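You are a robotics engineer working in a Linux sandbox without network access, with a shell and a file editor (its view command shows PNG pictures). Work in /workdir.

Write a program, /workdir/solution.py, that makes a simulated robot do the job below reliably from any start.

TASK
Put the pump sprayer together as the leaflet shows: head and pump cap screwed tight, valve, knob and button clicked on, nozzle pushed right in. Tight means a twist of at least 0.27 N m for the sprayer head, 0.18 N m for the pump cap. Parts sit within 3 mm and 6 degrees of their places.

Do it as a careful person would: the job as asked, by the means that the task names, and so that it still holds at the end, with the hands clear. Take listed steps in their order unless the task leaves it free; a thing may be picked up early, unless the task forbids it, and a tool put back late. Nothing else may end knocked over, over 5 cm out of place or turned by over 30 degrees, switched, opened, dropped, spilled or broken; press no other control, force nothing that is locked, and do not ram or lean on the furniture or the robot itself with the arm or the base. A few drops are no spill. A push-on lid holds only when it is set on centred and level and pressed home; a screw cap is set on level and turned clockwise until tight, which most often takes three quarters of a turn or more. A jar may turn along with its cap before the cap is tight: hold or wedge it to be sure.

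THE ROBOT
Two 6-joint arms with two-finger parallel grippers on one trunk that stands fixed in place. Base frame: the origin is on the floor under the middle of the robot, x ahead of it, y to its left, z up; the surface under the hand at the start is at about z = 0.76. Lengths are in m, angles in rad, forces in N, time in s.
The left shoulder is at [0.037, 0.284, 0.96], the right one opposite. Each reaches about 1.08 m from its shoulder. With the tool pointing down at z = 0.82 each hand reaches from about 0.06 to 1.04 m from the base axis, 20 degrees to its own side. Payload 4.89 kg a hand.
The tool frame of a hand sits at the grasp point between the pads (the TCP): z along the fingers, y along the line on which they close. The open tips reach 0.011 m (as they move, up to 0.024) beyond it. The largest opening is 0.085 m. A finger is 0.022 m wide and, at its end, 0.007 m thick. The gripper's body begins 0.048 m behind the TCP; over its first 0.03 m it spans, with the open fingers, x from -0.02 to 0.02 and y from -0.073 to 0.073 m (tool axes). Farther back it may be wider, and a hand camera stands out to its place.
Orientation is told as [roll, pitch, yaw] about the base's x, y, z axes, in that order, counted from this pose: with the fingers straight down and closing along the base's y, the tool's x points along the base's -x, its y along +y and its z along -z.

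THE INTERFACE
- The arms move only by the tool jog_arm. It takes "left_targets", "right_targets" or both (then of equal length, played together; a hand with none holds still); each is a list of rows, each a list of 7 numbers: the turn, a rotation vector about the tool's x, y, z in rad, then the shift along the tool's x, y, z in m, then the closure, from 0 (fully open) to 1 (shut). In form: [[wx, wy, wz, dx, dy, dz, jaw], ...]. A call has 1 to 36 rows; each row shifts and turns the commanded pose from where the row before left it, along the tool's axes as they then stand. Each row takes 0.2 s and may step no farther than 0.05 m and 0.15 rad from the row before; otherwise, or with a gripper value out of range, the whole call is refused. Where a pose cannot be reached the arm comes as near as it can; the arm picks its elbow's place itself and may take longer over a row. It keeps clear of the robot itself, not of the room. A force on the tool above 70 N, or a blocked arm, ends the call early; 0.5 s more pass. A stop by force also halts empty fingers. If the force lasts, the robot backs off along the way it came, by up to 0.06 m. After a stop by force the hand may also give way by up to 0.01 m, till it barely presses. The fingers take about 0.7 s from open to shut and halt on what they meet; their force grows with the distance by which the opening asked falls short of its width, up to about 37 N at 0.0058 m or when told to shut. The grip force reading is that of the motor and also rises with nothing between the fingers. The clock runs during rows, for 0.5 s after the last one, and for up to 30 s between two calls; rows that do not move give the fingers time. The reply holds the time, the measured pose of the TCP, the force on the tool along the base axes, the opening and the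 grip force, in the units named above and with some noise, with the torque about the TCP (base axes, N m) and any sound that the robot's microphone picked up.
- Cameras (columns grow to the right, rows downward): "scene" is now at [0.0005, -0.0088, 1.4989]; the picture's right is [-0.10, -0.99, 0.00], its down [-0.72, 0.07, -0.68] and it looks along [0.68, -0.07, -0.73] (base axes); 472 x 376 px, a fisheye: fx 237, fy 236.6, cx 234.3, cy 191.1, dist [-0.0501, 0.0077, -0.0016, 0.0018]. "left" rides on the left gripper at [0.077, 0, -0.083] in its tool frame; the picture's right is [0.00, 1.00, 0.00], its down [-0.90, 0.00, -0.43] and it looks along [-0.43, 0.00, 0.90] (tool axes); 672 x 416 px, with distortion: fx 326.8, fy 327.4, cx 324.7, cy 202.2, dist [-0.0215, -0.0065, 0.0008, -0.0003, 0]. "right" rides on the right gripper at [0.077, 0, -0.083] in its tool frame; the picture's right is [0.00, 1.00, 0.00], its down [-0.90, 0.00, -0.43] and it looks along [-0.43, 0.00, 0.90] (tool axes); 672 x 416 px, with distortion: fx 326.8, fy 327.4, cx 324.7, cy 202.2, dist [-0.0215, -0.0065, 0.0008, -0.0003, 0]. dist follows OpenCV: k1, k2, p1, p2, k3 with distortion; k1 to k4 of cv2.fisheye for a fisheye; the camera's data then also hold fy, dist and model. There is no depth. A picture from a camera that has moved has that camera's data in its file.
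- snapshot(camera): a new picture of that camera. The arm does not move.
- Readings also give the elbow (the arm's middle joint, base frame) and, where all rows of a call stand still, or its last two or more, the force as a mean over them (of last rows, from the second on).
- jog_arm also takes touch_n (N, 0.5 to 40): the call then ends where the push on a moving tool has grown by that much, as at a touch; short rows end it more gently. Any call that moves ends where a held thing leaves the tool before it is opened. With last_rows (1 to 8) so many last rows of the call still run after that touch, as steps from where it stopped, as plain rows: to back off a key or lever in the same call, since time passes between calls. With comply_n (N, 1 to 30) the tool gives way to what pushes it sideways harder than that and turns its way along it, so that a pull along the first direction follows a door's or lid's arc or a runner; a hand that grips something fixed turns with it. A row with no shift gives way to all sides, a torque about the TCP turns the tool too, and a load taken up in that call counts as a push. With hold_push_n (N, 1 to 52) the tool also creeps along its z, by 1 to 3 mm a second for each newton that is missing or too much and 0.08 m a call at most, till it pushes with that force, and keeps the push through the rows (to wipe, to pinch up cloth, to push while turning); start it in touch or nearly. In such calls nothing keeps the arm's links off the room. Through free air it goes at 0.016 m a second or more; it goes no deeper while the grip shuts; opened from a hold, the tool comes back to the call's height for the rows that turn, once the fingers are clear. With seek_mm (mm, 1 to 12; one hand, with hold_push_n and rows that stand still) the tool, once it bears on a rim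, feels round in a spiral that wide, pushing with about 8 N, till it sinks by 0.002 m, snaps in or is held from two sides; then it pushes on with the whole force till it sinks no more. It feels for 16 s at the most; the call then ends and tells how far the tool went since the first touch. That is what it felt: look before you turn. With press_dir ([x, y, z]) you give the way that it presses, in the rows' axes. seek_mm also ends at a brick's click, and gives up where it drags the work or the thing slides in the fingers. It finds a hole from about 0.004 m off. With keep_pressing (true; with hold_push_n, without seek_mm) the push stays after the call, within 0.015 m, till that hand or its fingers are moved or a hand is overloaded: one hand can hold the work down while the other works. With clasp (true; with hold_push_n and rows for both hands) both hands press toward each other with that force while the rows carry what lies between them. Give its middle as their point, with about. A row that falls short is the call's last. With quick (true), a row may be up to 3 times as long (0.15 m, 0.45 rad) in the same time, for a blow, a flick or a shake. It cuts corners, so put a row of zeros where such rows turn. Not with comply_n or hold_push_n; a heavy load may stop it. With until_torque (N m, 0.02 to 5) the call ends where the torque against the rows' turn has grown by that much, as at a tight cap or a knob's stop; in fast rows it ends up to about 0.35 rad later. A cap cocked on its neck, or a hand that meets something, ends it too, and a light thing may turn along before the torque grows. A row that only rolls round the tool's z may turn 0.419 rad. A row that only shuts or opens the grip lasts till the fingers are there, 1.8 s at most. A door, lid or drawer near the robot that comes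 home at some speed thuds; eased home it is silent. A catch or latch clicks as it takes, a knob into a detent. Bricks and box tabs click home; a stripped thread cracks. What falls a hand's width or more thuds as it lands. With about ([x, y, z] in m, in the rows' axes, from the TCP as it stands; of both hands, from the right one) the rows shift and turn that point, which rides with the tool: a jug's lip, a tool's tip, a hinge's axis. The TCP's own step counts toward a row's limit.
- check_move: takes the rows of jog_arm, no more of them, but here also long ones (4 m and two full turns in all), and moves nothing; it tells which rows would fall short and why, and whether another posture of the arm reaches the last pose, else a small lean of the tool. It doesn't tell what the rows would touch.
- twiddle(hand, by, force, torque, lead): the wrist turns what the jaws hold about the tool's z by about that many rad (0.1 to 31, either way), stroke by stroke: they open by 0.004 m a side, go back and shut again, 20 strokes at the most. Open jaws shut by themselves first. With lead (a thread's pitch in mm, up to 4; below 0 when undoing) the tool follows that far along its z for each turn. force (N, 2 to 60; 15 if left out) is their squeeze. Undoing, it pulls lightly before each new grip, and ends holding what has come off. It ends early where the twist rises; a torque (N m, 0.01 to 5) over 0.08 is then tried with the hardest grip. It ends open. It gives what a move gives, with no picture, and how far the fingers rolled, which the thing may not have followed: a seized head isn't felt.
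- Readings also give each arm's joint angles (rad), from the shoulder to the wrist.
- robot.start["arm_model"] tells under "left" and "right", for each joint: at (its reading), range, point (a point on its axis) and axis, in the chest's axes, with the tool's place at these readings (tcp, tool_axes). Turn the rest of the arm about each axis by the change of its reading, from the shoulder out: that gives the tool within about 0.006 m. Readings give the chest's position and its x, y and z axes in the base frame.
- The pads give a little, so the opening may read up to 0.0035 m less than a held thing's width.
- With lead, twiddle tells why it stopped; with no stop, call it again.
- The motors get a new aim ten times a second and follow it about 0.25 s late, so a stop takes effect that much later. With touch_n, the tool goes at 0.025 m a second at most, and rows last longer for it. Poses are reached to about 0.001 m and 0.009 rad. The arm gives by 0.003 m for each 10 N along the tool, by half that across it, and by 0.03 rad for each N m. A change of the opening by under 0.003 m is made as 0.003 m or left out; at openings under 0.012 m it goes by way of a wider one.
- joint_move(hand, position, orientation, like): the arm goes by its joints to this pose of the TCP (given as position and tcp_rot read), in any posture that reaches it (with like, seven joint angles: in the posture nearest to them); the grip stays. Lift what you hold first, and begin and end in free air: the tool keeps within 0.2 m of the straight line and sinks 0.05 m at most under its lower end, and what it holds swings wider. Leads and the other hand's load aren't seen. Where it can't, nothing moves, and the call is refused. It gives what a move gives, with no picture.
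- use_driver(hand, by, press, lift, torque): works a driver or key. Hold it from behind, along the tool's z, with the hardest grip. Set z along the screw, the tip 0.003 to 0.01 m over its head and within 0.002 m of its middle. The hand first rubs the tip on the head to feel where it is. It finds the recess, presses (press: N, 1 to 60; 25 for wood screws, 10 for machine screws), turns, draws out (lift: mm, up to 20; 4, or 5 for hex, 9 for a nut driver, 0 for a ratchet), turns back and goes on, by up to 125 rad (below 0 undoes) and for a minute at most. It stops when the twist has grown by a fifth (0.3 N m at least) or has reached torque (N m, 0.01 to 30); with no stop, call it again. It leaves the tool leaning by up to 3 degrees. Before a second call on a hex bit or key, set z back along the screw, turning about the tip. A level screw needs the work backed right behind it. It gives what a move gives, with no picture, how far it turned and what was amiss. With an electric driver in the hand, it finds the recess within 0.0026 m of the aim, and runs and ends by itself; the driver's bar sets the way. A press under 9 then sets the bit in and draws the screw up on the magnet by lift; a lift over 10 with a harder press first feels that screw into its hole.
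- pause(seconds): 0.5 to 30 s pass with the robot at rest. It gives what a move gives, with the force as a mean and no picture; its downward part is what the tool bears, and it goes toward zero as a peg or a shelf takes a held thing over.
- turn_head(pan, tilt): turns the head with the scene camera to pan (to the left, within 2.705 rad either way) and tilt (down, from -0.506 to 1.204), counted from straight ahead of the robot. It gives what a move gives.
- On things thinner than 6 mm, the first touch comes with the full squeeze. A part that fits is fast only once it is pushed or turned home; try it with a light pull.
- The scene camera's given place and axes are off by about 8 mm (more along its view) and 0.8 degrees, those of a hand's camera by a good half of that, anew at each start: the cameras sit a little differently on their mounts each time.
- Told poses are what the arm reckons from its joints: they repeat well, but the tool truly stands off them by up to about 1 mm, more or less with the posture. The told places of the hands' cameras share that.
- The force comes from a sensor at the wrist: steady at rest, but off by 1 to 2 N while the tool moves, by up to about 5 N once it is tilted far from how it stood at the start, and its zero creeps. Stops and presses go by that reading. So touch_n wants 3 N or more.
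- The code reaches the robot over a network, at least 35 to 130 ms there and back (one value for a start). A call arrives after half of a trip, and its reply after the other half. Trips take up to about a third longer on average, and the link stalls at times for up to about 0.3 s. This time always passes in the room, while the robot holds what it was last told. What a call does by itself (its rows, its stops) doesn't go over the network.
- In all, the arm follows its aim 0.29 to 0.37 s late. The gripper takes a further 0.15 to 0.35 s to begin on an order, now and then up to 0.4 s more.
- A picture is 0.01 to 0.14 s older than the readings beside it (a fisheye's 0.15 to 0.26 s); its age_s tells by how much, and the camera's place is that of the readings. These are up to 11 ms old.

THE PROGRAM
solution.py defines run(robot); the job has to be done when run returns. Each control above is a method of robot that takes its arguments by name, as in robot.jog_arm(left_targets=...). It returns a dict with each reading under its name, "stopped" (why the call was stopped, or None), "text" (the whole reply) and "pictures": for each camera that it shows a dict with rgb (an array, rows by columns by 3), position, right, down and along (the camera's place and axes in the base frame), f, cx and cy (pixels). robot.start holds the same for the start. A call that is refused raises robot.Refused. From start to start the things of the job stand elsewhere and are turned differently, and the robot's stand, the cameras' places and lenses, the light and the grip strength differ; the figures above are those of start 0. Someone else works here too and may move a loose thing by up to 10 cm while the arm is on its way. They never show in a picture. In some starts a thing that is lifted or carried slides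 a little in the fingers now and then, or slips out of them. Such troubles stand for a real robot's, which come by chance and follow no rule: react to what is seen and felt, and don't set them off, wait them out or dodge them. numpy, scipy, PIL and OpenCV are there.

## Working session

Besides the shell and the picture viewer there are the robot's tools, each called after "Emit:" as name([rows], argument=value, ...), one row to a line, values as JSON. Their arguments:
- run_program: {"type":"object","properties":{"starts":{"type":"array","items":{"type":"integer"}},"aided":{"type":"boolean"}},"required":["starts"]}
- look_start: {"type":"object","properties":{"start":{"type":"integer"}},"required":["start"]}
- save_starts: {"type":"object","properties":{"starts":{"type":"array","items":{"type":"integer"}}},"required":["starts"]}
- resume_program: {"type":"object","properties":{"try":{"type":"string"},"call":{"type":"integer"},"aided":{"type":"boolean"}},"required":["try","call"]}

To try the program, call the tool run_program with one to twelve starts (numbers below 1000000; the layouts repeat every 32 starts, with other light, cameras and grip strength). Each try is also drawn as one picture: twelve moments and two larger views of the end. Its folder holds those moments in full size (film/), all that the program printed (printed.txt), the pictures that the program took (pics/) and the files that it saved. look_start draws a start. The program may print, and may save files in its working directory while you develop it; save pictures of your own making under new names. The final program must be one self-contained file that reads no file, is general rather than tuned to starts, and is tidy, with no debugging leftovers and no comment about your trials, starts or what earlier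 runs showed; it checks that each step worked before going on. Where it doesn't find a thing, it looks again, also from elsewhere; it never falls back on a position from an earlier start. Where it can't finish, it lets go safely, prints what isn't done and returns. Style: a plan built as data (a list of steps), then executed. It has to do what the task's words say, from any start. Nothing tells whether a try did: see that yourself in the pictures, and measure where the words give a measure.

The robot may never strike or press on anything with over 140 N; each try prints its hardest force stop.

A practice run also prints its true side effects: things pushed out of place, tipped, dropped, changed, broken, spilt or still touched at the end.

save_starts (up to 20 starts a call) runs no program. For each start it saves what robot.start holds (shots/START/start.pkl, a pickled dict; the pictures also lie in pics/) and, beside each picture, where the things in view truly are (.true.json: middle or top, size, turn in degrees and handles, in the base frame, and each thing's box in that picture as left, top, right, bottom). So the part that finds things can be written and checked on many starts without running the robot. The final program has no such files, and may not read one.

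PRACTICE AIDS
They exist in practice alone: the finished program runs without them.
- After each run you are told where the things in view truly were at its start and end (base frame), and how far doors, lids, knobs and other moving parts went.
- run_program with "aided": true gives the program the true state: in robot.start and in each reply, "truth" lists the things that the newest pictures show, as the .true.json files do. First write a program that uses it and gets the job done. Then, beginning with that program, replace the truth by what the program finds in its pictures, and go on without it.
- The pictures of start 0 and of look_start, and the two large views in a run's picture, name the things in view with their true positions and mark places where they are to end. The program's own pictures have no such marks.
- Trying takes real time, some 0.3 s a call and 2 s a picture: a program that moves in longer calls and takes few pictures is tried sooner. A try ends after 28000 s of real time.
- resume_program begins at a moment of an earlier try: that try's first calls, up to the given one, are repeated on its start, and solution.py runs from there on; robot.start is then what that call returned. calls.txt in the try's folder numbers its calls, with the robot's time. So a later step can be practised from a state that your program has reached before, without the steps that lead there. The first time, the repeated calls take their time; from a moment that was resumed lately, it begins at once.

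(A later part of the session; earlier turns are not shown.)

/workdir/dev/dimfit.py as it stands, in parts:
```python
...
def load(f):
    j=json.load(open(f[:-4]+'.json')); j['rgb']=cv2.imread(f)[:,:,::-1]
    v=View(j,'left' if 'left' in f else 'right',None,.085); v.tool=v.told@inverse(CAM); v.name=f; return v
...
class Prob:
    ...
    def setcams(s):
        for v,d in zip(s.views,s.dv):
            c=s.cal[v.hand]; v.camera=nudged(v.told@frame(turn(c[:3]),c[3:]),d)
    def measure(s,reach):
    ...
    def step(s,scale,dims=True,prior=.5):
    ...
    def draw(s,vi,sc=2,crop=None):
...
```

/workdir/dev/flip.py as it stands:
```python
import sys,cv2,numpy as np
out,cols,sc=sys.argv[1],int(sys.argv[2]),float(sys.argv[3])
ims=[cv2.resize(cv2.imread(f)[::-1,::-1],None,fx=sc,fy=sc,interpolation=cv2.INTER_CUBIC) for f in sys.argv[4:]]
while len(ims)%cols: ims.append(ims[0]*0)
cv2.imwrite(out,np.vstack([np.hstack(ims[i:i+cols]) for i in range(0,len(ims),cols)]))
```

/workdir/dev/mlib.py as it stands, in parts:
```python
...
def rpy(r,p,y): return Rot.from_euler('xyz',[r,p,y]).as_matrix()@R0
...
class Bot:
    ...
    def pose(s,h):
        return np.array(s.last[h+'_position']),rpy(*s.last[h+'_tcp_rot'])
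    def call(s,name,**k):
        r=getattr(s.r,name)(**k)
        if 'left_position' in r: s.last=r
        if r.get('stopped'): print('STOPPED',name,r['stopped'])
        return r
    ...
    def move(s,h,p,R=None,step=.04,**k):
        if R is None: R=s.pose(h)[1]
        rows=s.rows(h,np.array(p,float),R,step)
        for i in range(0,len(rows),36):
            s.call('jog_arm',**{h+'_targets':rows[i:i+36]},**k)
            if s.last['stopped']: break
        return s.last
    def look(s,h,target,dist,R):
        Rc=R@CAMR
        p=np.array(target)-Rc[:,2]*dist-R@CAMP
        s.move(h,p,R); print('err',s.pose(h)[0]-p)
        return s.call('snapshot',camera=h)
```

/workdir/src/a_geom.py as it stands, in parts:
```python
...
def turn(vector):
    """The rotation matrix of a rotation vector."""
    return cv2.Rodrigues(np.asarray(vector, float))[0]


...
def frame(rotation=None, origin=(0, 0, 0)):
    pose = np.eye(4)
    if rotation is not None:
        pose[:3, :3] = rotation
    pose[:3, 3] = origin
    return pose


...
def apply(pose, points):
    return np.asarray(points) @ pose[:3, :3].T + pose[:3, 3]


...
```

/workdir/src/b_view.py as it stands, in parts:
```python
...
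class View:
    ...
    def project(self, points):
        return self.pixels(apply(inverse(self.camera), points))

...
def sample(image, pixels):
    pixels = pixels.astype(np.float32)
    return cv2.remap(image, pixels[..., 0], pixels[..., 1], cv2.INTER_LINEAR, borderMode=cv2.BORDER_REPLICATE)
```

View /tmp/a.png

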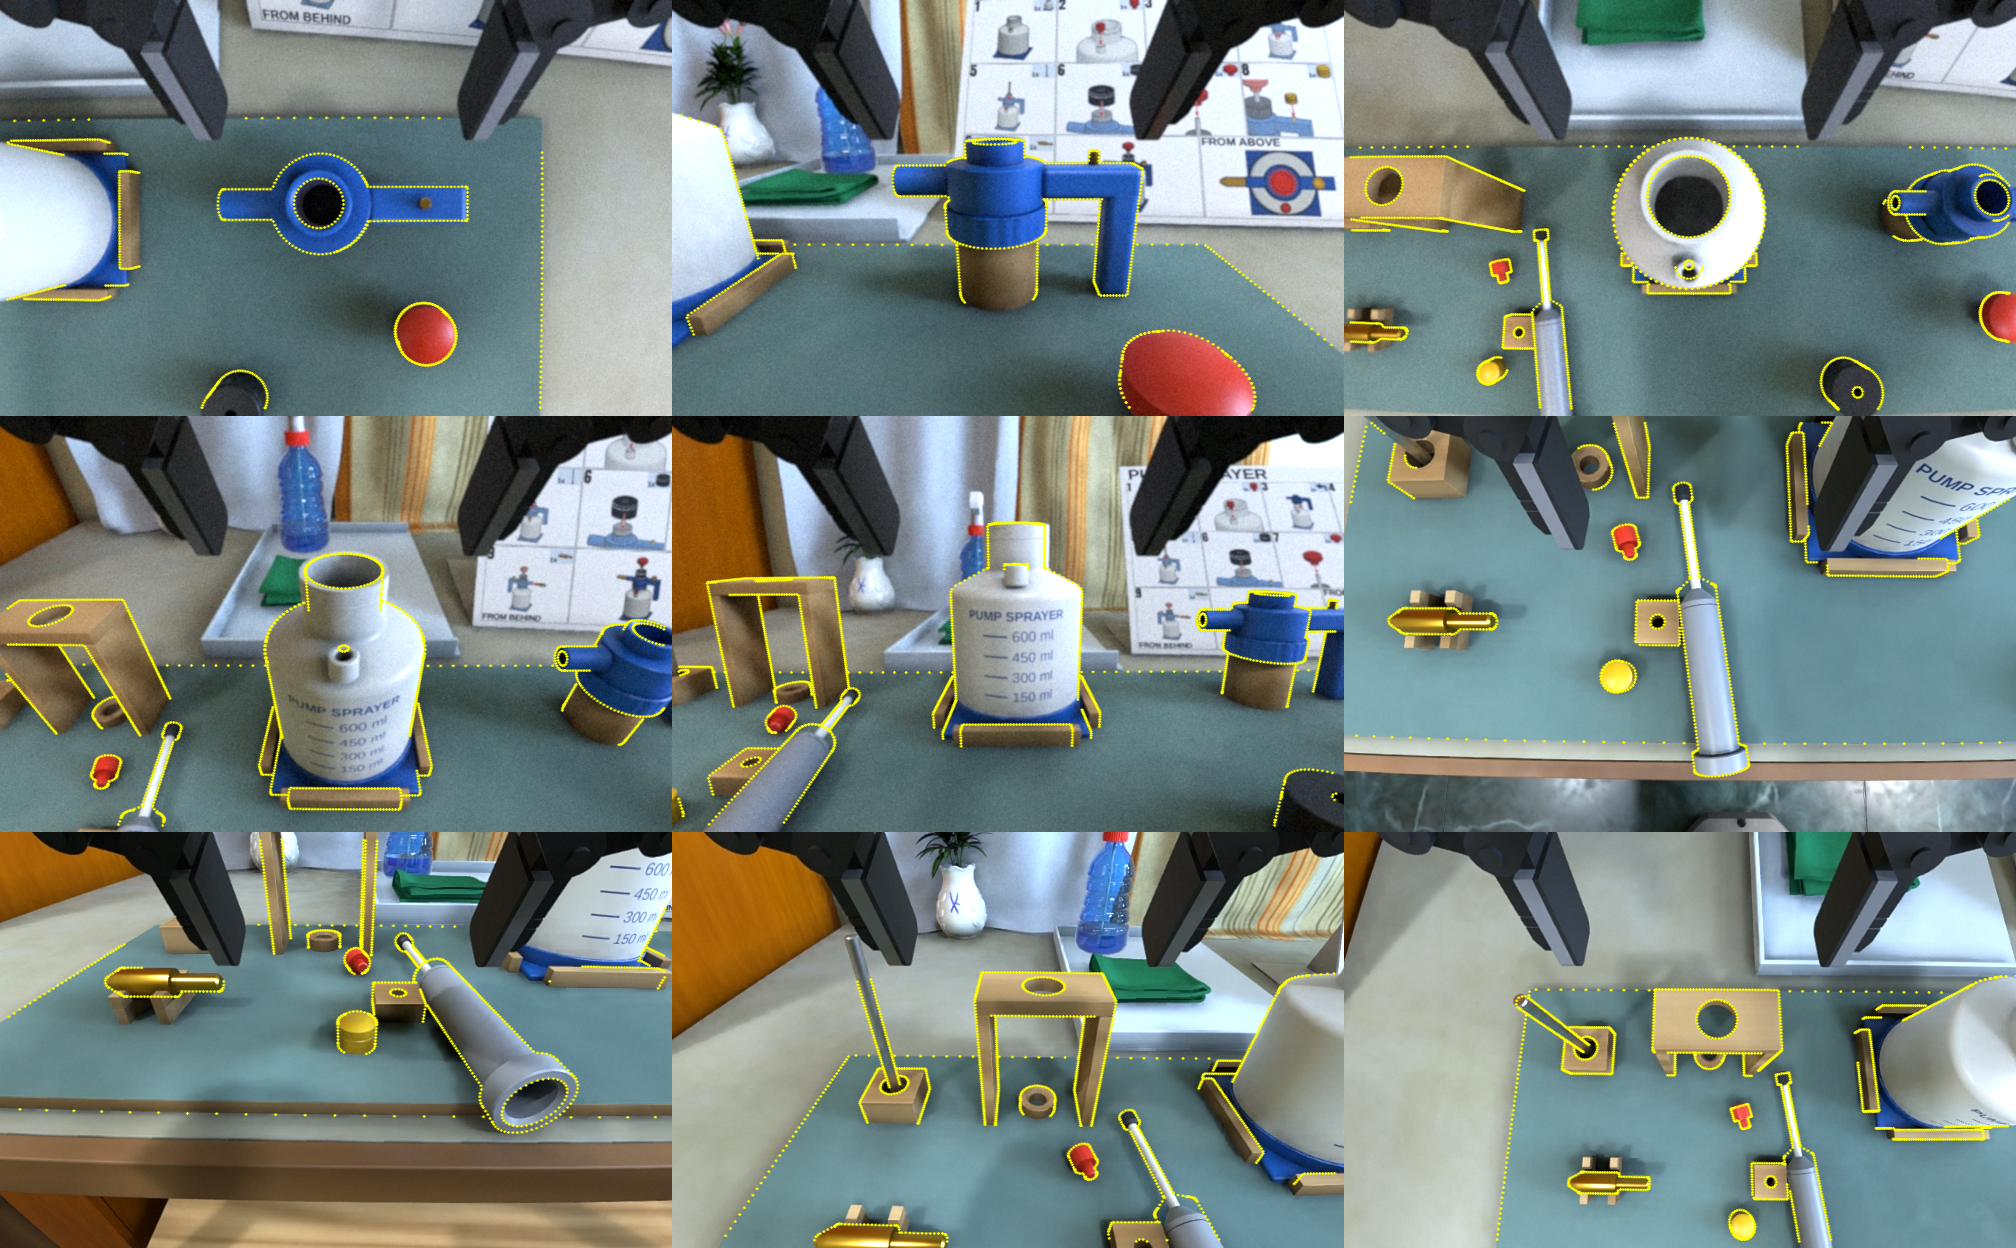

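```bash
cd /workdir; cat > dev/zoom.py <<'E'
import sys; sys.path[:0]=['/workdir/src','/workdir/dev']
from dimfit import *
p=pickle.load(open('/tmp/p.pkl','rb'))
def Zm(vi,k,loc,half=50,sc=5):
    p.setcams(); c=p.views[vi].project(apply(p.poses[k],np.array([loc])*MM))[0].astype(int)
    c=np.clip(c,half,[672-half,416-half])
    s=500//(2*half)
    return p.draw(vi,s,(c[0]-half,c[1]-half,c[0]+half,c[1]+half))
if __name__=='__main__':
  L=[Zm(16,'barrel',(0,0,-118)),Zm(18,'barrel',(0,0,0)),Zm(16,'valve',(0,0,0),25),Zm(19,'nozzle',(0,0,5),83),
   Zm(12,'tank',(-12,0,140),83),Zm(13,'tank',(-12,0,130),83),Zm(14,'tank',(-12,0,125)),Zm(9,'knob',(0,0,15)),
   Zm(4,'head',(0,20,30),83),Zm(6,'head',(0,20,30),83),Zm(11,'cap',(0,0,12)),Zm(18,'button',(0,0,7),25)]
  L=[cv2.resize(i,(480,480)) for i in L]
  cv2.imwrite('/tmp/a.png',np.vstack([np.hstack(L[i:i+4]) for i in range(0,12,4)]))
E
python3 dev/zoom.py
```

```text
(no output)
```

View /tmp/a.png

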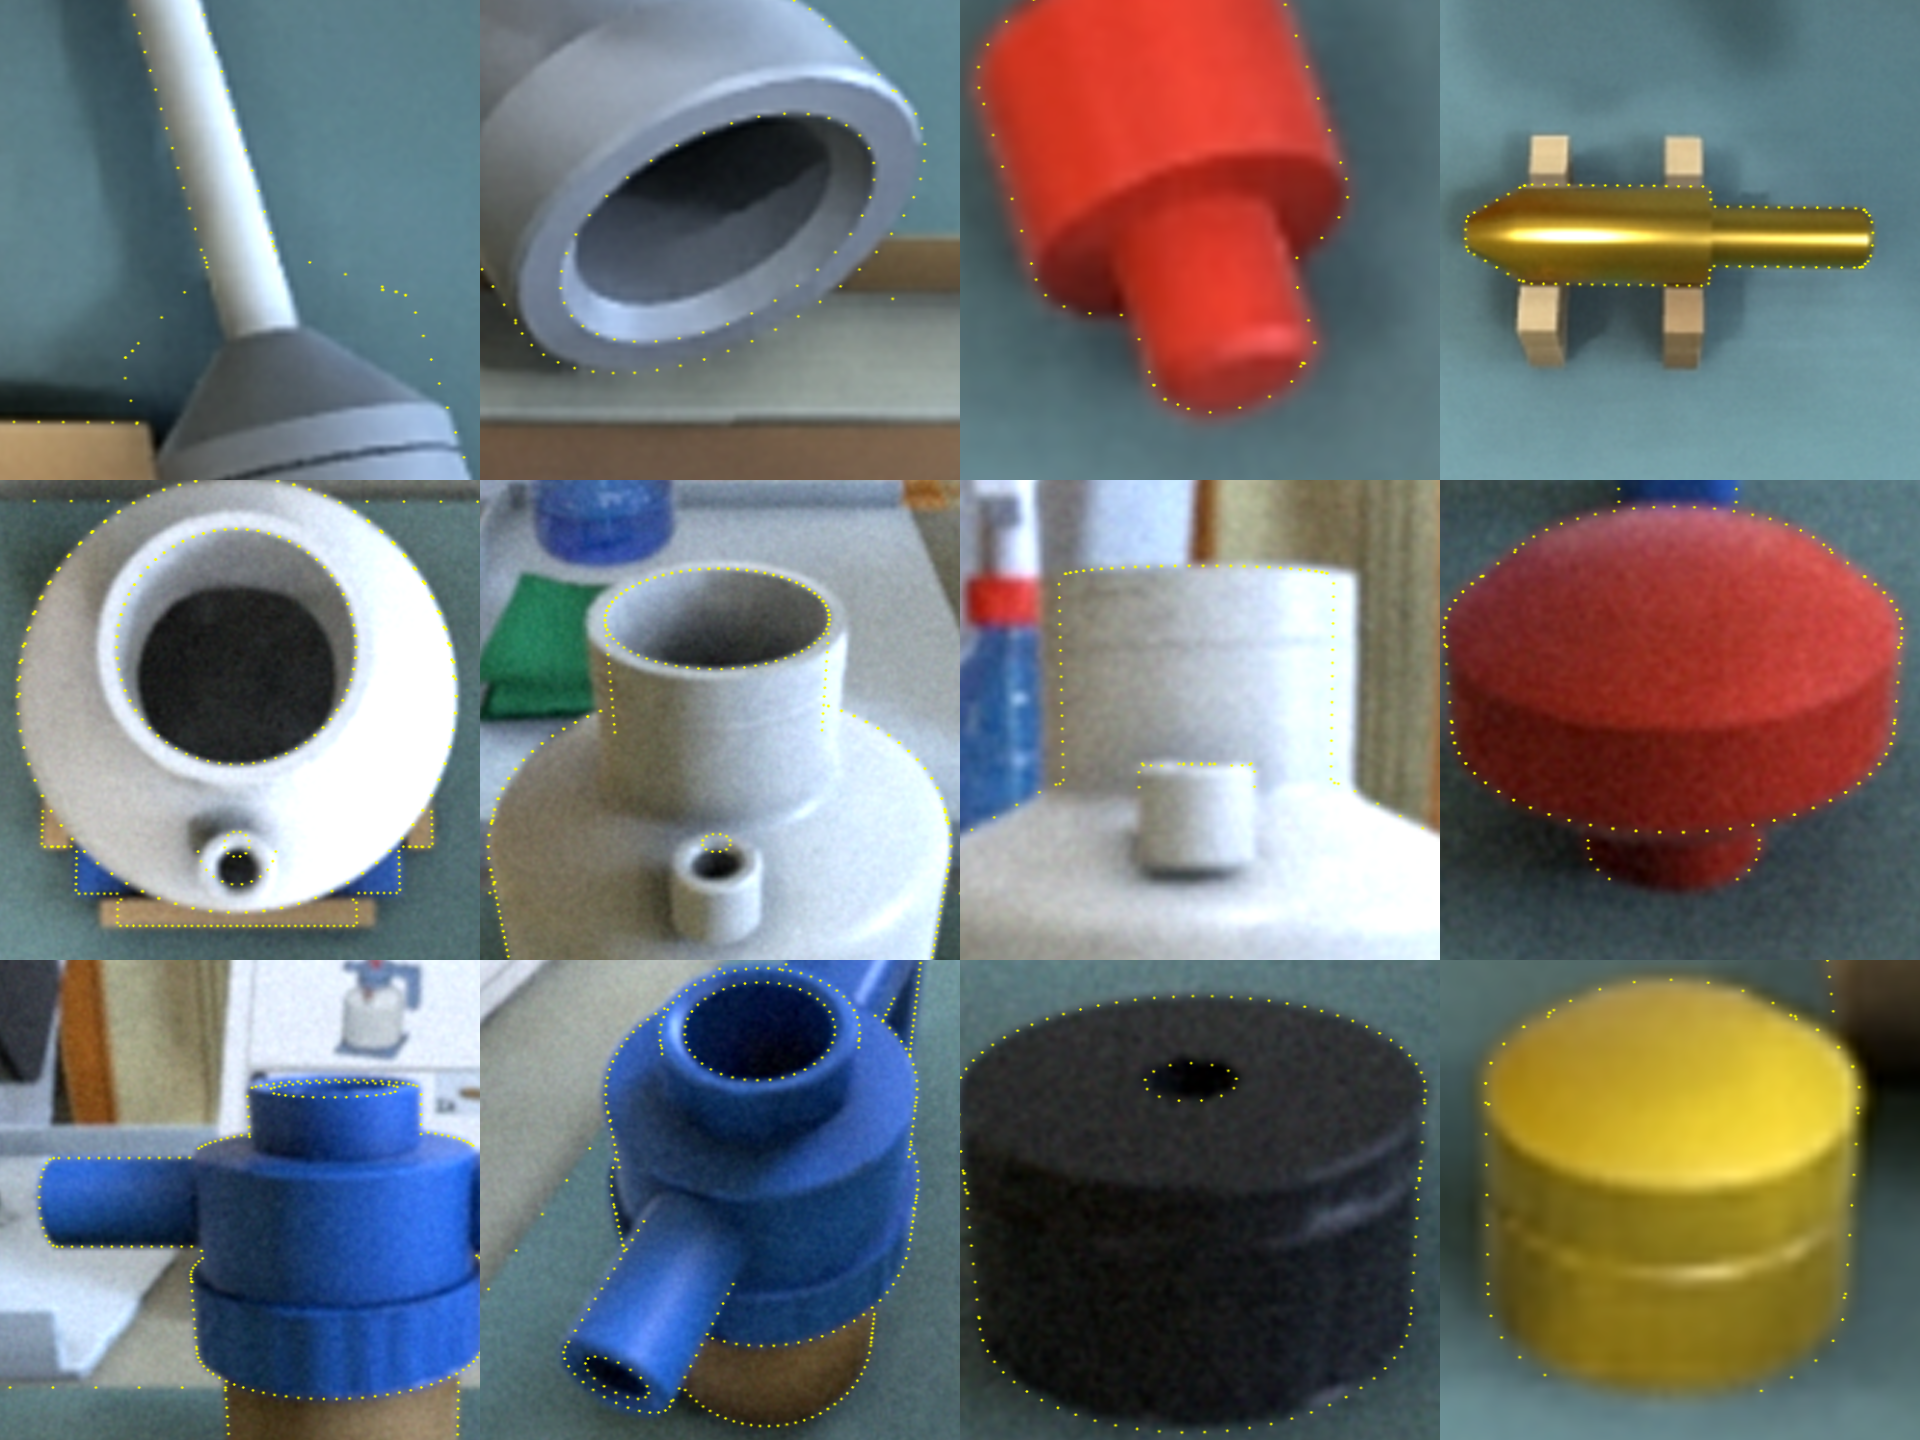

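```bash
cd /workdir; cat > dev/refit.py <<'E'
import sys; sys.path[:0]=['/workdir/src','/workdir/dev']
from dimfit import *
p=pickle.load(open('/tmp/p.pkl','rb'))
p.dims['tank'].update(rn=24.5,r3=24.5,vh=116.5,vi=4.8,vx=-36)
p.dims['barrel'].update(lb=102,lc=110,rc=3.5,l=180,lt=170,rt=5)
p.dims['board'].update(nl=42)
p.dims['rod'].update(l=135)
for reach,sc in [(4,2),(4,1.5),(3,1),(3,1),(2,.7),(2,.7)]:
    p.measure(reach); print(p.step(sc,True))
for k in p.dims: print(k,np.round(p.poses[k][:3,3]*1000,1),np.round(p.poses[k][:3,2],3),' '.join(f'{a}={b:.1f}' for a,b in p.dims[k].items()))
print(p.cal)
pickle.dump(p,open('/workdir/dev/p4.pkl','wb'))
E
python3 dev/refit.py
cat > solution.py <<'E'
import sys,os,json
sys.path.insert(0,'/workdir/dev')
from mlib import *
np.set_printoptions(precision=2,suppress=True)
def run(robot):
    b=Bot(robot)
    def st(tag):
        p,R=b.pose('right'); print(tag,b.last['clock'],(p-P0)*1000,np.array(b.last['right_tcp_rot'])*1000,b.last['right_ft_force'],b.last['right_ft_torque'],b.last['right_finger_gap'],b.last['right_finger_force'])
    P0=b.pose('right')[0]
    J=lambda rows,**k:b.call('jog_arm',right_targets=rows,**k)
    z=[0,0,0,0,0,0,0]
    for i in range(2): J([z]);st('zero')
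    J([[0,0,0,0,.04,0,0]]);st('y40')
    b.call('pause',seconds=.5);st('pause')
    for i in range(2): J([z]);st('zero')
    for i in range(5): J([[0,0,0,0,.0003,0,0]]);st('y.3')
    for i in range(3): J([[0,0,0,0,-.0005,0,0]]);st('y-.5')
    J([[0,0,0,0,-.04,0,0],z,z]);st('y-40 +still')
    for i in range(3): J([[0,0,0,0,0,.0005,0]]);st('z.5')
    for i in range(3): J([[0,.004,0,0,0,0,0]]);st('ry4')
    print(b.last['text'])
    # the right gripper, seen by the left camera
    b.move('right',[.6,-.1,1.05],rpy(0,0,math.pi/2))
    for jaw in (0,.3,.55,.8,1):
        b.jaw['right']=jaw; J([[0,0,0,0,0,0,jaw]]); st(f'jaw{jaw}'); b.call('snapshot',camera='right')
        if jaw==0: b.look('left',[.6,-.1,1.09],.24,rpy(0,-.9,-math.pi/2))
        else: b.call('snapshot',camera='left')
        print(b.pose('right'),b.last['right_joint angles'])
    b.jaw['right']=.55
    b.move('right',[.6,-.1,1.05],rpy(0,0,0));b.call('snapshot',camera='left');print(b.pose('right'),b.last['right_joint angles'])
    b.look('left',[.6,-.1,1.2],.4,rpy(0,-1.1,-1.2))
    b.call('snapshot',camera='scene')
    print(b.last['text'])
    print(b.call('check_move',right_targets=[[0,0,0,0,.5,0,0]]))
E
```

```text
0.259177186951031
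0.2547924735468595
0.24029271331177882
0.2403756021832378
0.22956728925502767
0.22776111566713328
plate [685.   0. 768.] [0. 0. 1.] 
tank [ 7.302e+02 -1.000e-01  7.680e+02] [0. 0. 1.] b=51.3 bh=5.2 r=50.2 h1=96.0 h2=99.7 r2=49.2 h3=113.5 r3=24.3 rn=24.7 hn=145.5 ri=21.2 vr=6.3 vh=117.2 vx=-38.0 vi=5.6
head [ 740.3 -210.3  810.6] [0. 0. 1.] rc=29.3 hc=15.7 rb=26.9 hb=39.3 rn=16.4 hn=50.6 ri=12.4 rs=8.7 ls=55.7 zs=28.9 si=5.1 w=9.2 w2=8.5 y1=79.8 y0=62.7 z0=20.5 z1=37.2 zl=-41.4 rp=2.8 hp=45.2 yp=55.1
barrel [548.7 110.4 779.8] [-0.99  -0.142 -0.005] l=178.2 rt=5.8 lt=169.8 rd=3.0 lc=109.0 rc=3.3 lb=99.0 r=12.2 lf=9.5 rf=16.0 ri=12.2
rod [745.  310.3 768. ] [0. 0. 1.] r=3.9 l=134.9
cap [ 589.4 -140.2  768. ] [0. 0. 1.] r=21.3 h1=16.2 r2=21.3 h=23.8 ri=4.2
knob [ 647.5 -281.6  768. ] [0. 0. 1.] rs=8.5 h0=10.3 r0=13.0 h1=15.2 r=21.0 h2=25.1 h3=30.2 r3=15.1 h=30.0
button [601.1 174.  768. ] [0. 0. 1.] r=9.5 h1=13.2 h=14.7 r2=8.0
valve [686.  171.1 776.4] [0.961 0.276 0.   ] ls=8.2 rs=4.0 r=7.9 h=11.1
nozzle [633.5 276.2 786.1] [-0.002  1.     0.   ] ls=25.9 rs=4.8 r=8.0 h1=29.7 h=39.0 rt=2.9
board [685.   0. 768.] [0. 0. 1.] pr=24.3 ph=50.0 px=55.9 py=-210.4 tx=45.3 n0=52.9 n1=60.8 nl=42.1 nh=12.3 gx=60.1 gy=200.1 gw=19.8 g0=32.2 g1=39.9 gz=95.5 gh=105.4 gr=12.8 rr=13.7 rh=10.2 vx=-49.9 vy=150.0 vw=13.5 vh=12.1 vr=4.5 kx=60.1 ky=310.2 kw=19.3 kh=22.2 kr=10.3
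{'left': array([ 0.00204475,  0.01064093, -0.00691955,  0.00314135, -0.00684322,
       -0.00327853]), 'right': array([ 0.00347356,  0.00140942,  0.00033986, -0.00155388, -0.00449158,
       -0.00020089])}
```

Emit:
run_program(starts=[4])

```text
start 4: the program ran to its end; ended at 37 s after 44 calls; force stops 0; side effects: none; picture: runs/007_start4/film.png
truly, at the start (base frame, m): pump barrel middle [0.638, 0.123, 0.78], turned 98.0 degrees; piston rod middle [0.745, 0.31, 0.835], turned -90.0 degrees; spray nozzle middle [0.634, 0.282, 0.786], turned 180.0 degrees; relief valve middle [0.688, 0.172, 0.776], turned -74.0 degrees; sprayer head middle [0.74, -0.222, 0.815], turned -90.0 degrees; pump cap middle [0.589, -0.14, 0.78], turned 7.0 degrees; pump knob middle [0.647, -0.281, 0.783], turned 61.0 degrees; thumb button middle [0.601, 0.174, 0.775], turned -139.0 degrees; sprayer tank middle [0.73, 0.0, 0.84], turned -90.0 degrees; sprayer board middle [0.685, 0.0, 0.816], turned -90.0 degrees; sprayer leaflet middle [0.962, -0.367, 0.893], turned -94.0 degrees
truly, at the end (base frame, m): pump barrel middle [0.638, 0.123, 0.78], turned 98.0 degrees; piston rod middle [0.745, 0.31, 0.835], turned -90.0 degrees; spray nozzle middle [0.634, 0.282, 0.786], turned 180.0 degrees; relief valve middle [0.688, 0.172, 0.776], turned -74.0 degrees; sprayer head middle [0.74, -0.222, 0.815], turned -90.0 degrees; pump cap middle [0.589, -0.14, 0.78], turned 7.0 degrees; pump knob middle [0.647, -0.281, 0.783], turned 61.0 degrees; thumb button middle [0.601, 0.174, 0.775], turned -139.0 degrees; sprayer tank middle [0.73, 0.0, 0.84], turned -90.0 degrees; sprayer board middle [0.685, 0.0, 0.816], turned -90.0 degrees
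([[ 0., -1., -0.],
       [-1., -0.,  0.],
       [-0.,  0., -1.]])) [0.319, 0.305, 0.0, 1.452, 1.756, 1.567, -1.253]
jaw0.3 27.3 [  7.  201.8 -32.3] [   4.   -3. 1571.] [0.0, -0.4, -0.3] [0.06, -0.02, 0.02] 0.0591 0.0
(array([ 0.6 , -0.1 ,  1.05]), array([[ 0., -1., -0.],
       [-1., -0.,  0.],
       [-0.,  0., -1.]])) [0.319, 0.305, 0.0, 1.452, 1.756, 1.567, -1.253]
jaw0.55 28.7 [  7.  201.8 -32.3] [   4.   -3. 1571.] [-0.2, -0.3, -0.1] [0.05, -0.04, 0.01] 0.038 0.1
(array([ 0.6 , -0.1 ,  1.05]), array([[ 0., -1., -0.],
       [-1., -0.,  0.],
       [-0.,  0., -1.]])) [0.319, 0.305, 0.0, 1.452, 1.756, 1.567, -1.253]
jaw0.8 30.0 [  7.  201.8 -32.3] [   4.   -3. 1571.] [0.0, -0.3, -0.1] [0.04, -0.01, 0.02] 0.0173 0.2
(array([ 0.6 , -0.1 ,  1.05]), array([[ 0., -1., -0.],
       [-1., -0.,  0.],
       [-0.,  0., -1.]])) [0.319, 0.305, 0.0, 1.452, 1.756, 1.567, -1.253]
jaw1 31.4 [  7.  201.8 -32.3] [   4.   -3. 1571.] [-0.1, -0.2, -0.1] [0.02, -0.02, 0.01] 0.0 39.0
(array([ 0.6 , -0.1 ,  1.05]), array([[ 0., -1., -0.],
       [-1., -0.,  0.],
       [-0.,  0., -1.]])) [0.319, 0.305, 0.0, 1.452, 1.756, 1.567, -1.253]
(array([ 0.6 , -0.1 ,  1.05]), array([[-1.,  0.,  0.],
       [-0.,  1., -0.],
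       [-0., -0., -1.]])) [0.321, 0.305, 0.0, 1.452, 1.758, 1.574, 0.321]
err [-0. -0. -0.]
clock: 36.6
left_position: [0.4941, 0.1709, 1.2409]
left_tcp_rot: [0.0, -1.099, -1.199]
left_ft_force: [-1.7, -0.3, 0.2]
left_ft_torque: [0.04, -0.07, 0.2]
left_finger_gap: 0.0851
left_finger_force: 0.1
left_joint angles: [-0.248, -0.372, 0.0, 2.016, 1.881, 0.485, -1.302]
left_elbow: [-0.0879, 0.3749, 1.356]
right_position: [0.5994, -0.0999, 1.0501]
right_tcp_rot: [-0.003, -0.002, 0.003]
right_ft_force: [-0.3, 0.0, 0.3]
right_ft_torque: [-0.01, -0.05, 0.01]
right_finger_gap: 0.038
right_finger_force: 0.1
right_joint angles: [0.321, 0.305, 0.0, 1.452, 1.758, 1.574, 0.319]
right_elbow: [0.1791, -0.373, 1.3649]
left joints allow a turn about the tool's z of: [1.745, -4.363]
chest position: [-0.0002, 0.0001, 0.9601]
chest axes: [[1.0, 0.0001, 0.0001], [-0.0001, 1.0, 0.0], [-0.0001, 0.0, 1.0]]
head pan, tilt: [0.11, 0.78]
{'stopped': None, 'text': 'right hand would fall short: row 1 (row 1: the arm would meet the other arm; short by 0.185 m and 0.0 rad; no clear posture reaches the last pose from here)', 'right hand would fall short': 'row 1 (row 1: the arm would meet the other arm; short by 0.185 m and 0.0 rad; no clear posture reaches the last pose from here)', 'pictures': {}}
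```

```bash
cd /workdir; head -24 runs/007_start4/printed.txt; f=($(ls runs/007_start4/pics/*.png | tail -n +4)); echo ${f[@]##*/}; python3 dev/flip.py /tmp/a.png 3 1 ${f[1]} ${f[5]} ${f[7]} ${f[9]} ${f[10]} ${f[11]} ${f[4]} ${f[6]} ${f[8]}
```

```text
zero 1.4 [ 0.1  0.1 -0.1] [-2.  0.  2.] [0.2, 0.2, -0.2] [-0.02, 0.02, 0.0] 0.0851 0.1
zero 2.3 [ 0.1  0.1 -0.1] [-2.  0.  2.] [0.2, 0.0, 0.1] [0.01, 0.03, 0.01] 0.0851 0.1
y40 3.1 [ 0.2 40.4 -0.4] [-4.  0.  2.] [0.2, -0.4, 0.1] [0.04, 0.01, 0.0] 0.0851 0.0
pause 4.2 [ 0.1 40.4 -0.2] [-2.  0.  2.] [0.2, -0.3, 0.1] [0.03, 0.02, 0.0] 0.0851 0.1
zero 5.0 [ 0.1 40.4 -0.2] [-2.  0.  2.] [0.1, -0.3, 0.0] [0.03, 0.01, 0.0] 0.0851 0.1
zero 5.8 [ 0.1 40.4 -0.2] [-2.  0.  2.] [0.0, 0.0, -0.1] [-0.02, -0.01, 0.0] 0.0851 0.1
y.3 6.7 [ 0.1 40.4 -0.2] [-2.  0.  2.] [0.1, -0.3, -0.3] [0.03, 0.0, 0.0] 0.0851 0.2
y.3 7.5 [ 0.1 40.4 -0.2] [-2.  0.  2.] [0.4, -0.2, 0.0] [0.02, 0.04, 0.0] 0.0851 0.1
y.3 8.4 [-0.2 41.2 -0.4] [-2.  0.  2.] [0.3, 0.1, 0.0] [-0.03, 0.03, 0.0] 0.0851 0.2
y.3 9.2 [-0.2 41.2 -0.4] [-2.  0.  2.] [0.4, 0.0, -0.1] [-0.01, 0.05, 0.01] 0.0851 0.1
y.3 10.0 [-0.2 41.2 -0.4] [-2.  0.  2.] [0.4, -0.2, -0.2] [0.02, 0.05, 0.01] 0.0851 0.1
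y-.5 10.9 [-0.2 41.2 -0.4] [-2.  0.  2.] [0.4, -0.1, -0.1] [0.0, 0.05, 0.0] 0.0851 0.1
y-.5 11.7 [ 0.  40.5 -0.3] [0. 0. 2.] [0.0, 0.1, -0.1] [-0.02, 0.0, 0.01] 0.0851 0.0
y-.5 12.6 [ 0.  40.5 -0.3] [-2.  0.  2.] [-0.2, 0.1, 0.0] [-0.03, -0.03, 0.01] 0.0851 0.0
y-40 +still 13.8 [-0.1  0.2  0.2] [0. 0. 2.] [0.2, 0.5, -0.1] [-0.07, 0.03, 0.0] 0.0851 0.1
z.5 14.6 [0.  0.4 0.2] [-2.  0.  2.] [0.2, 0.4, -0.1] [-0.07, 0.03, 0.0] 0.0851 0.1
z.5 15.5 [ 0.1  0.4 -1.2] [-2.  0.  2.] [-0.1, 0.6, 0.3] [-0.09, 0.0, 0.02] 0.0851 0.1
z.5 16.3 [ 0.1  0.4 -1.2] [-2.  0.  2.] [0.0, 0.5, 0.2] [-0.08, 0.02, 0.01] 0.0851 0.1
ry4 17.2 [ 0.1  0.4 -1.2] [-2.  0.  2.] [0.2, 0.3, 0.2] [-0.05, 0.04, 0.02] 0.0851 0.1
ry4 18.0 [ 0.2  0.4 -1.1] [-2.  7.  2.] [0.0, 0.7, 0.0] [-0.11, 0.0, 0.02] 0.0851 0.0
ry4 18.8 [ 0.2  0.4 -1.3] [-2.  8.  2.] [-0.1, 0.3, 0.3] [-0.06, -0.01, 0.02] 0.0851 0.0
clock: 18.8
left_position: [0.5588, 0.204, 1.0762]
left_tcp_rot: [-0.002, 0.0, 0.0]
028_right.png 030_left.png 033_right.png 034_left.png 036_right.png 037_left.png 039_right.png 040_left.png 042_right.png 043_left.png 046_left.png 048_left.png 049_scene.png
```

View /tmp/a.png

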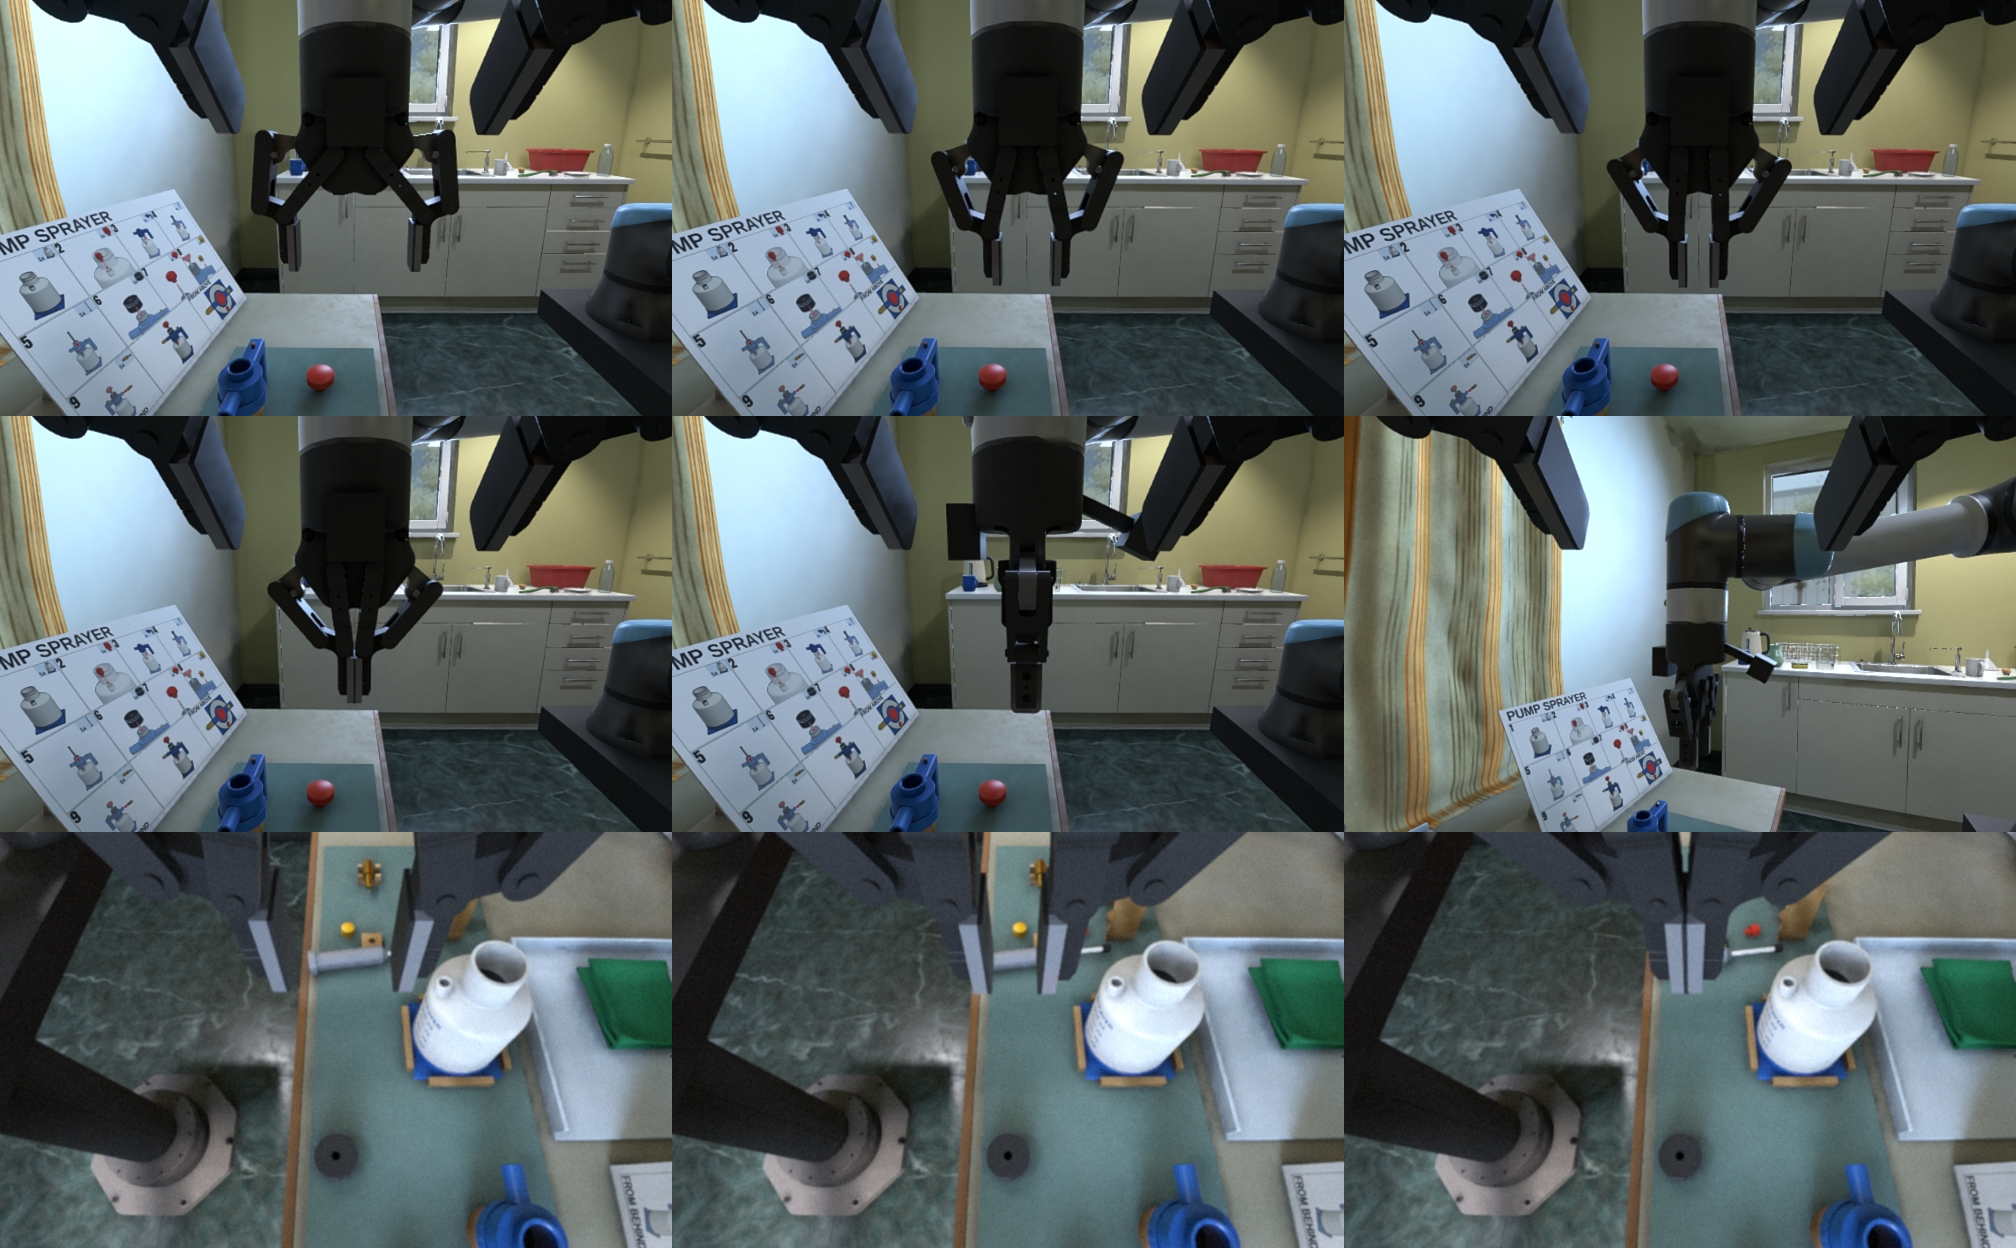

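```bash
cd /workdir; cat > dev/grip_rect.py <<'E'
import sys; sys.path[:0]=['/workdir/src','/workdir/dev']
from dimfit import *
from mlib import rpy
p=pickle.load(open('dev/p4.pkl','rb')); c=p.cal['left']
def rect(f,T,ax,off=0):
    v=load('runs/007_start4/pics/'+f); v.camera=v.told@frame(turn(c[:3]),c[3:])
    a,z=np.meshgrid(np.arange(-85,115,.5) if ax==0 else np.arange(-85,85,.5),np.arange(-200,35,.5)); P=np.zeros(a.shape+(3,)); P[...,ax]=a; P[...,2]=z; P[...,1-ax]=off
    uv=v.project(apply(T,P.reshape(-1,3)*MM)).reshape(a.shape+(2,))
    im=(255*(sample(v.rgb,uv)/255)**.45)[:,:,::-1].astype(np.uint8).copy()
    for g in range(-80,115,20):
        x=int((g+85)*2); cv2.line(im,(x,0),(x,2000),(0,0,255),1); cv2.putText(im,str(g),(x+1,465),0,.35,(0,255,255))
    for g in range(-200,35,20):
        y=int((g+200)*2); cv2.line(im,(0,y),(2000,y),(0,0,255),1); cv2.putText(im,str(g),(0,y-1),0,.35,(0,255,255))
    return im
T1=frame(rpy(.004,-.003,1.571),[.6,-.1,1.05]); T2=frame(rpy(-.003,-.002,.003),[.5994,-.0999,1.0501])
im=np.hstack([rect('030_left.png',T1,1,-11),rect('037_left.png',T1,1,-11),rect('040_left.png',T1,1,-11),rect('046_left.png',T2,0)])
cv2.imwrite('/tmp/a.png',cv2.resize(im,None,fx=1.4,fy=1.4))
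E
python3 dev/grip_rect.py; grep -A0 "array(\[ 0.6" runs/007_start4/printed.txt | head -2
```

```text
(array([ 0.6 , -0.1 ,  1.05]), array([[ 0., -1., -0.],
--
```

View /tmp/a.png

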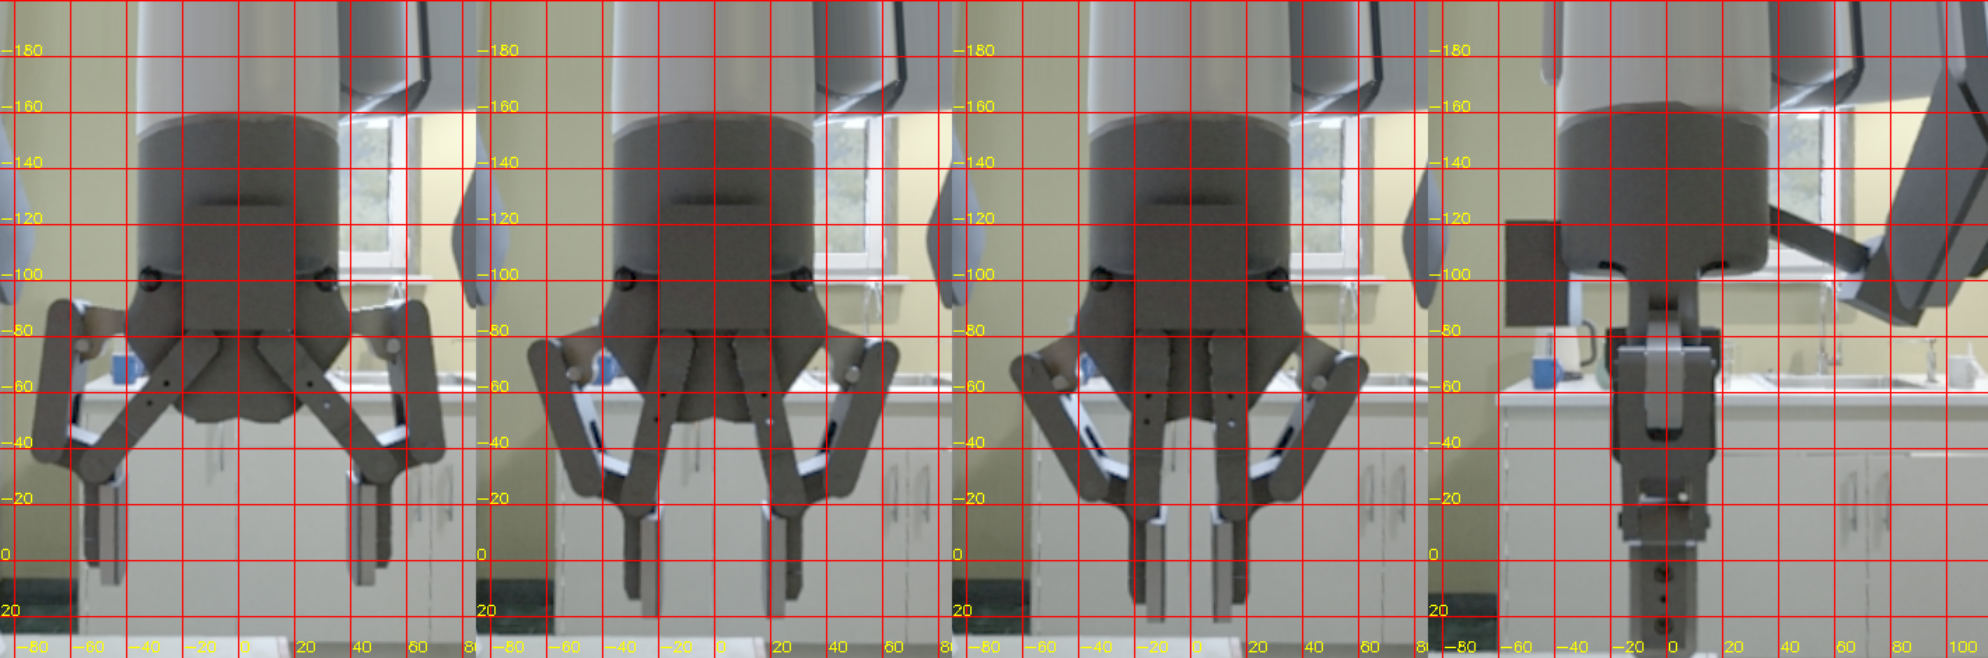

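```bash
cd /workdir
cat > solution.py <<'E'
import sys,os,json
sys.path.insert(0,'/workdir/dev')
from mlib import *
def run(robot):
    b=Bot(robot)
    T={t['name']:np.array(t['centre']) for t in robot.start['truth']}
    tank=T['sprayer tank']; B=np.array([.685,0,.768])
    def L(h,tg,d,pitch,yaw=0,roll=0):
        r=b.look(h,tg,d,rpy(roll,pitch,yaw))
    n=T['spray nozzle']
    L('left',n,.25,0,-1.2)
    L('left',n,.14,-.6,-1.55)
    L('left',n,.14,-.2,-1.55)
    L('left',n,.14,-.5,-.7)
    L('left',n,.16,0,0)
    L('left',n,.14,-.7,0)
    L('left',n,.25,0,0)
    L('left',B+[0,.5,0],.5,.3,0)
    L('left',B+[.3,.45,0],.55,-.2,.5)
    L('left',B+[.3,.3,0],.6,-.2,0)
    b.move('left',[.5,.35,1.1],rpy(0,0,0))
    v=tank+[-.037,0,.045]
    L('right',v,.25,0,0)
    L('right',v,.17,.2,0)
    L('right',v,.16,-.4,0)
    L('right',v,.16,-.4,.8)
    L('right',v,.17,-.4,1.4)
    L('right',v,.17,-.75,1.4)
    L('right',v,.25,0,1.0)
    L('right',B+[.2,-.35,0],.55,.1,0)
    L('right',B+[.27,-.36,0.1],.5,-.4,1.0)
E
```

```text
(no output)
```

Emit:
run_program(starts=[4], aided=true)

```text
start 4: the program ran to its end; ended at 39 s after 39 calls; force stops 0; side effects: none; picture: runs/008_start4/film.png
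truly, at the start (base frame, m): pump barrel middle [0.638, 0.123, 0.78], turned 98.0 degrees; piston rod middle [0.745, 0.31, 0.835], turned -90.0 degrees; spray nozzle middle [0.634, 0.282, 0.786], turned 180.0 degrees; relief valve middle [0.688, 0.172, 0.776], turned -74.0 degrees; sprayer head middle [0.74, -0.222, 0.815], turned -90.0 degrees; pump cap middle [0.589, -0.14, 0.78], turned 7.0 degrees; pump knob middle [0.647, -0.281, 0.783], turned 61.0 degrees; thumb button middle [0.601, 0.174, 0.775], turned -139.0 degrees; sprayer tank middle [0.73, 0.0, 0.84], turned -90.0 degrees; sprayer board middle [0.685, 0.0, 0.816], turned -90.0 degrees; sprayer leaflet middle [0.962, -0.367, 0.893], turned -94.0 degrees
truly, at the end (base frame, m): pump barrel middle [0.638, 0.123, 0.78], turned 98.0 degrees; piston rod middle [0.745, 0.31, 0.835], turned -90.0 degrees; spray nozzle middle [0.634, 0.282, 0.786], turned 180.0 degrees; relief valve middle [0.688, 0.172, 0.776], turned -74.0 degrees; sprayer head middle [0.74, -0.222, 0.815], turned -90.0 degrees; pump cap middle [0.589, -0.14, 0.78], turned 7.0 degrees; pump knob middle [0.647, -0.281, 0.783], turned 61.0 degrees; thumb button middle [0.601, 0.174, 0.775], turned -139.0 degrees; sprayer leaflet middle [0.962, -0.367, 0.893], turned -94.0 degrees
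truly, parts that move: tall wardrobe door turns from 0 (shut) to 100 (open) degrees: 0 at the start, 0 to 0 on the way, 0 at the end
err [ 0.00017909  0.0002029  -0.000375  ]
err [-7.78283737e-04 -5.97814513e-05  6.36313127e-04]
err [ 3.37673963e-04  8.04389527e-04 -4.26286591e-05]
err [-0.00034212 -0.00052328 -0.00040199]
err [-5.2e-05 -2.0e-04  6.8e-05]
err [ 1.27649462e-04 -1.00000000e-04  3.26875597e-04]
err [-2.50e-05  1.00e-04  2.25e-04]
err [ 0.00032487  0.0004     -0.00122431]
err [-0.00018325  0.00020489 -0.00122229]
err [-0.00011781 -0.0004     -0.00148322]
err [0.000275 0.0001   0.001125]
err [-0.00027032  0.          0.00011017]
err [ 0.00041426  0.0002     -0.00105716]
err [-0.00026408  0.00067487  0.00034284]
err [ 0.000361   -0.00045478  0.00020409]
err [-0.00071556  0.00015348  0.00042231]
err [ 0.00101974 -0.00067202 -0.000375  ]
err [ 0.00048772  0.0008     -0.0004592 ]
err [-4.72855212e-05 -8.24892719e-04  1.12532685e-03]
```

```bash
cd /workdir; ls runs/008*/pics/*.png | xargs -n1 basename | tr '\n' ' '
```

```text
000_left.png 000_right.png 000_scene.png 002_left.png 004_left.png 007_left.png 009_left.png 011_left.png 014_left.png 016_left.png 018_left.png 021_left.png 023_left.png 027_right.png 029_right.png 031_right.png 033_right.png 036_right.png 038_right.png 040_right.png 043_right.png 045_right.png 
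```

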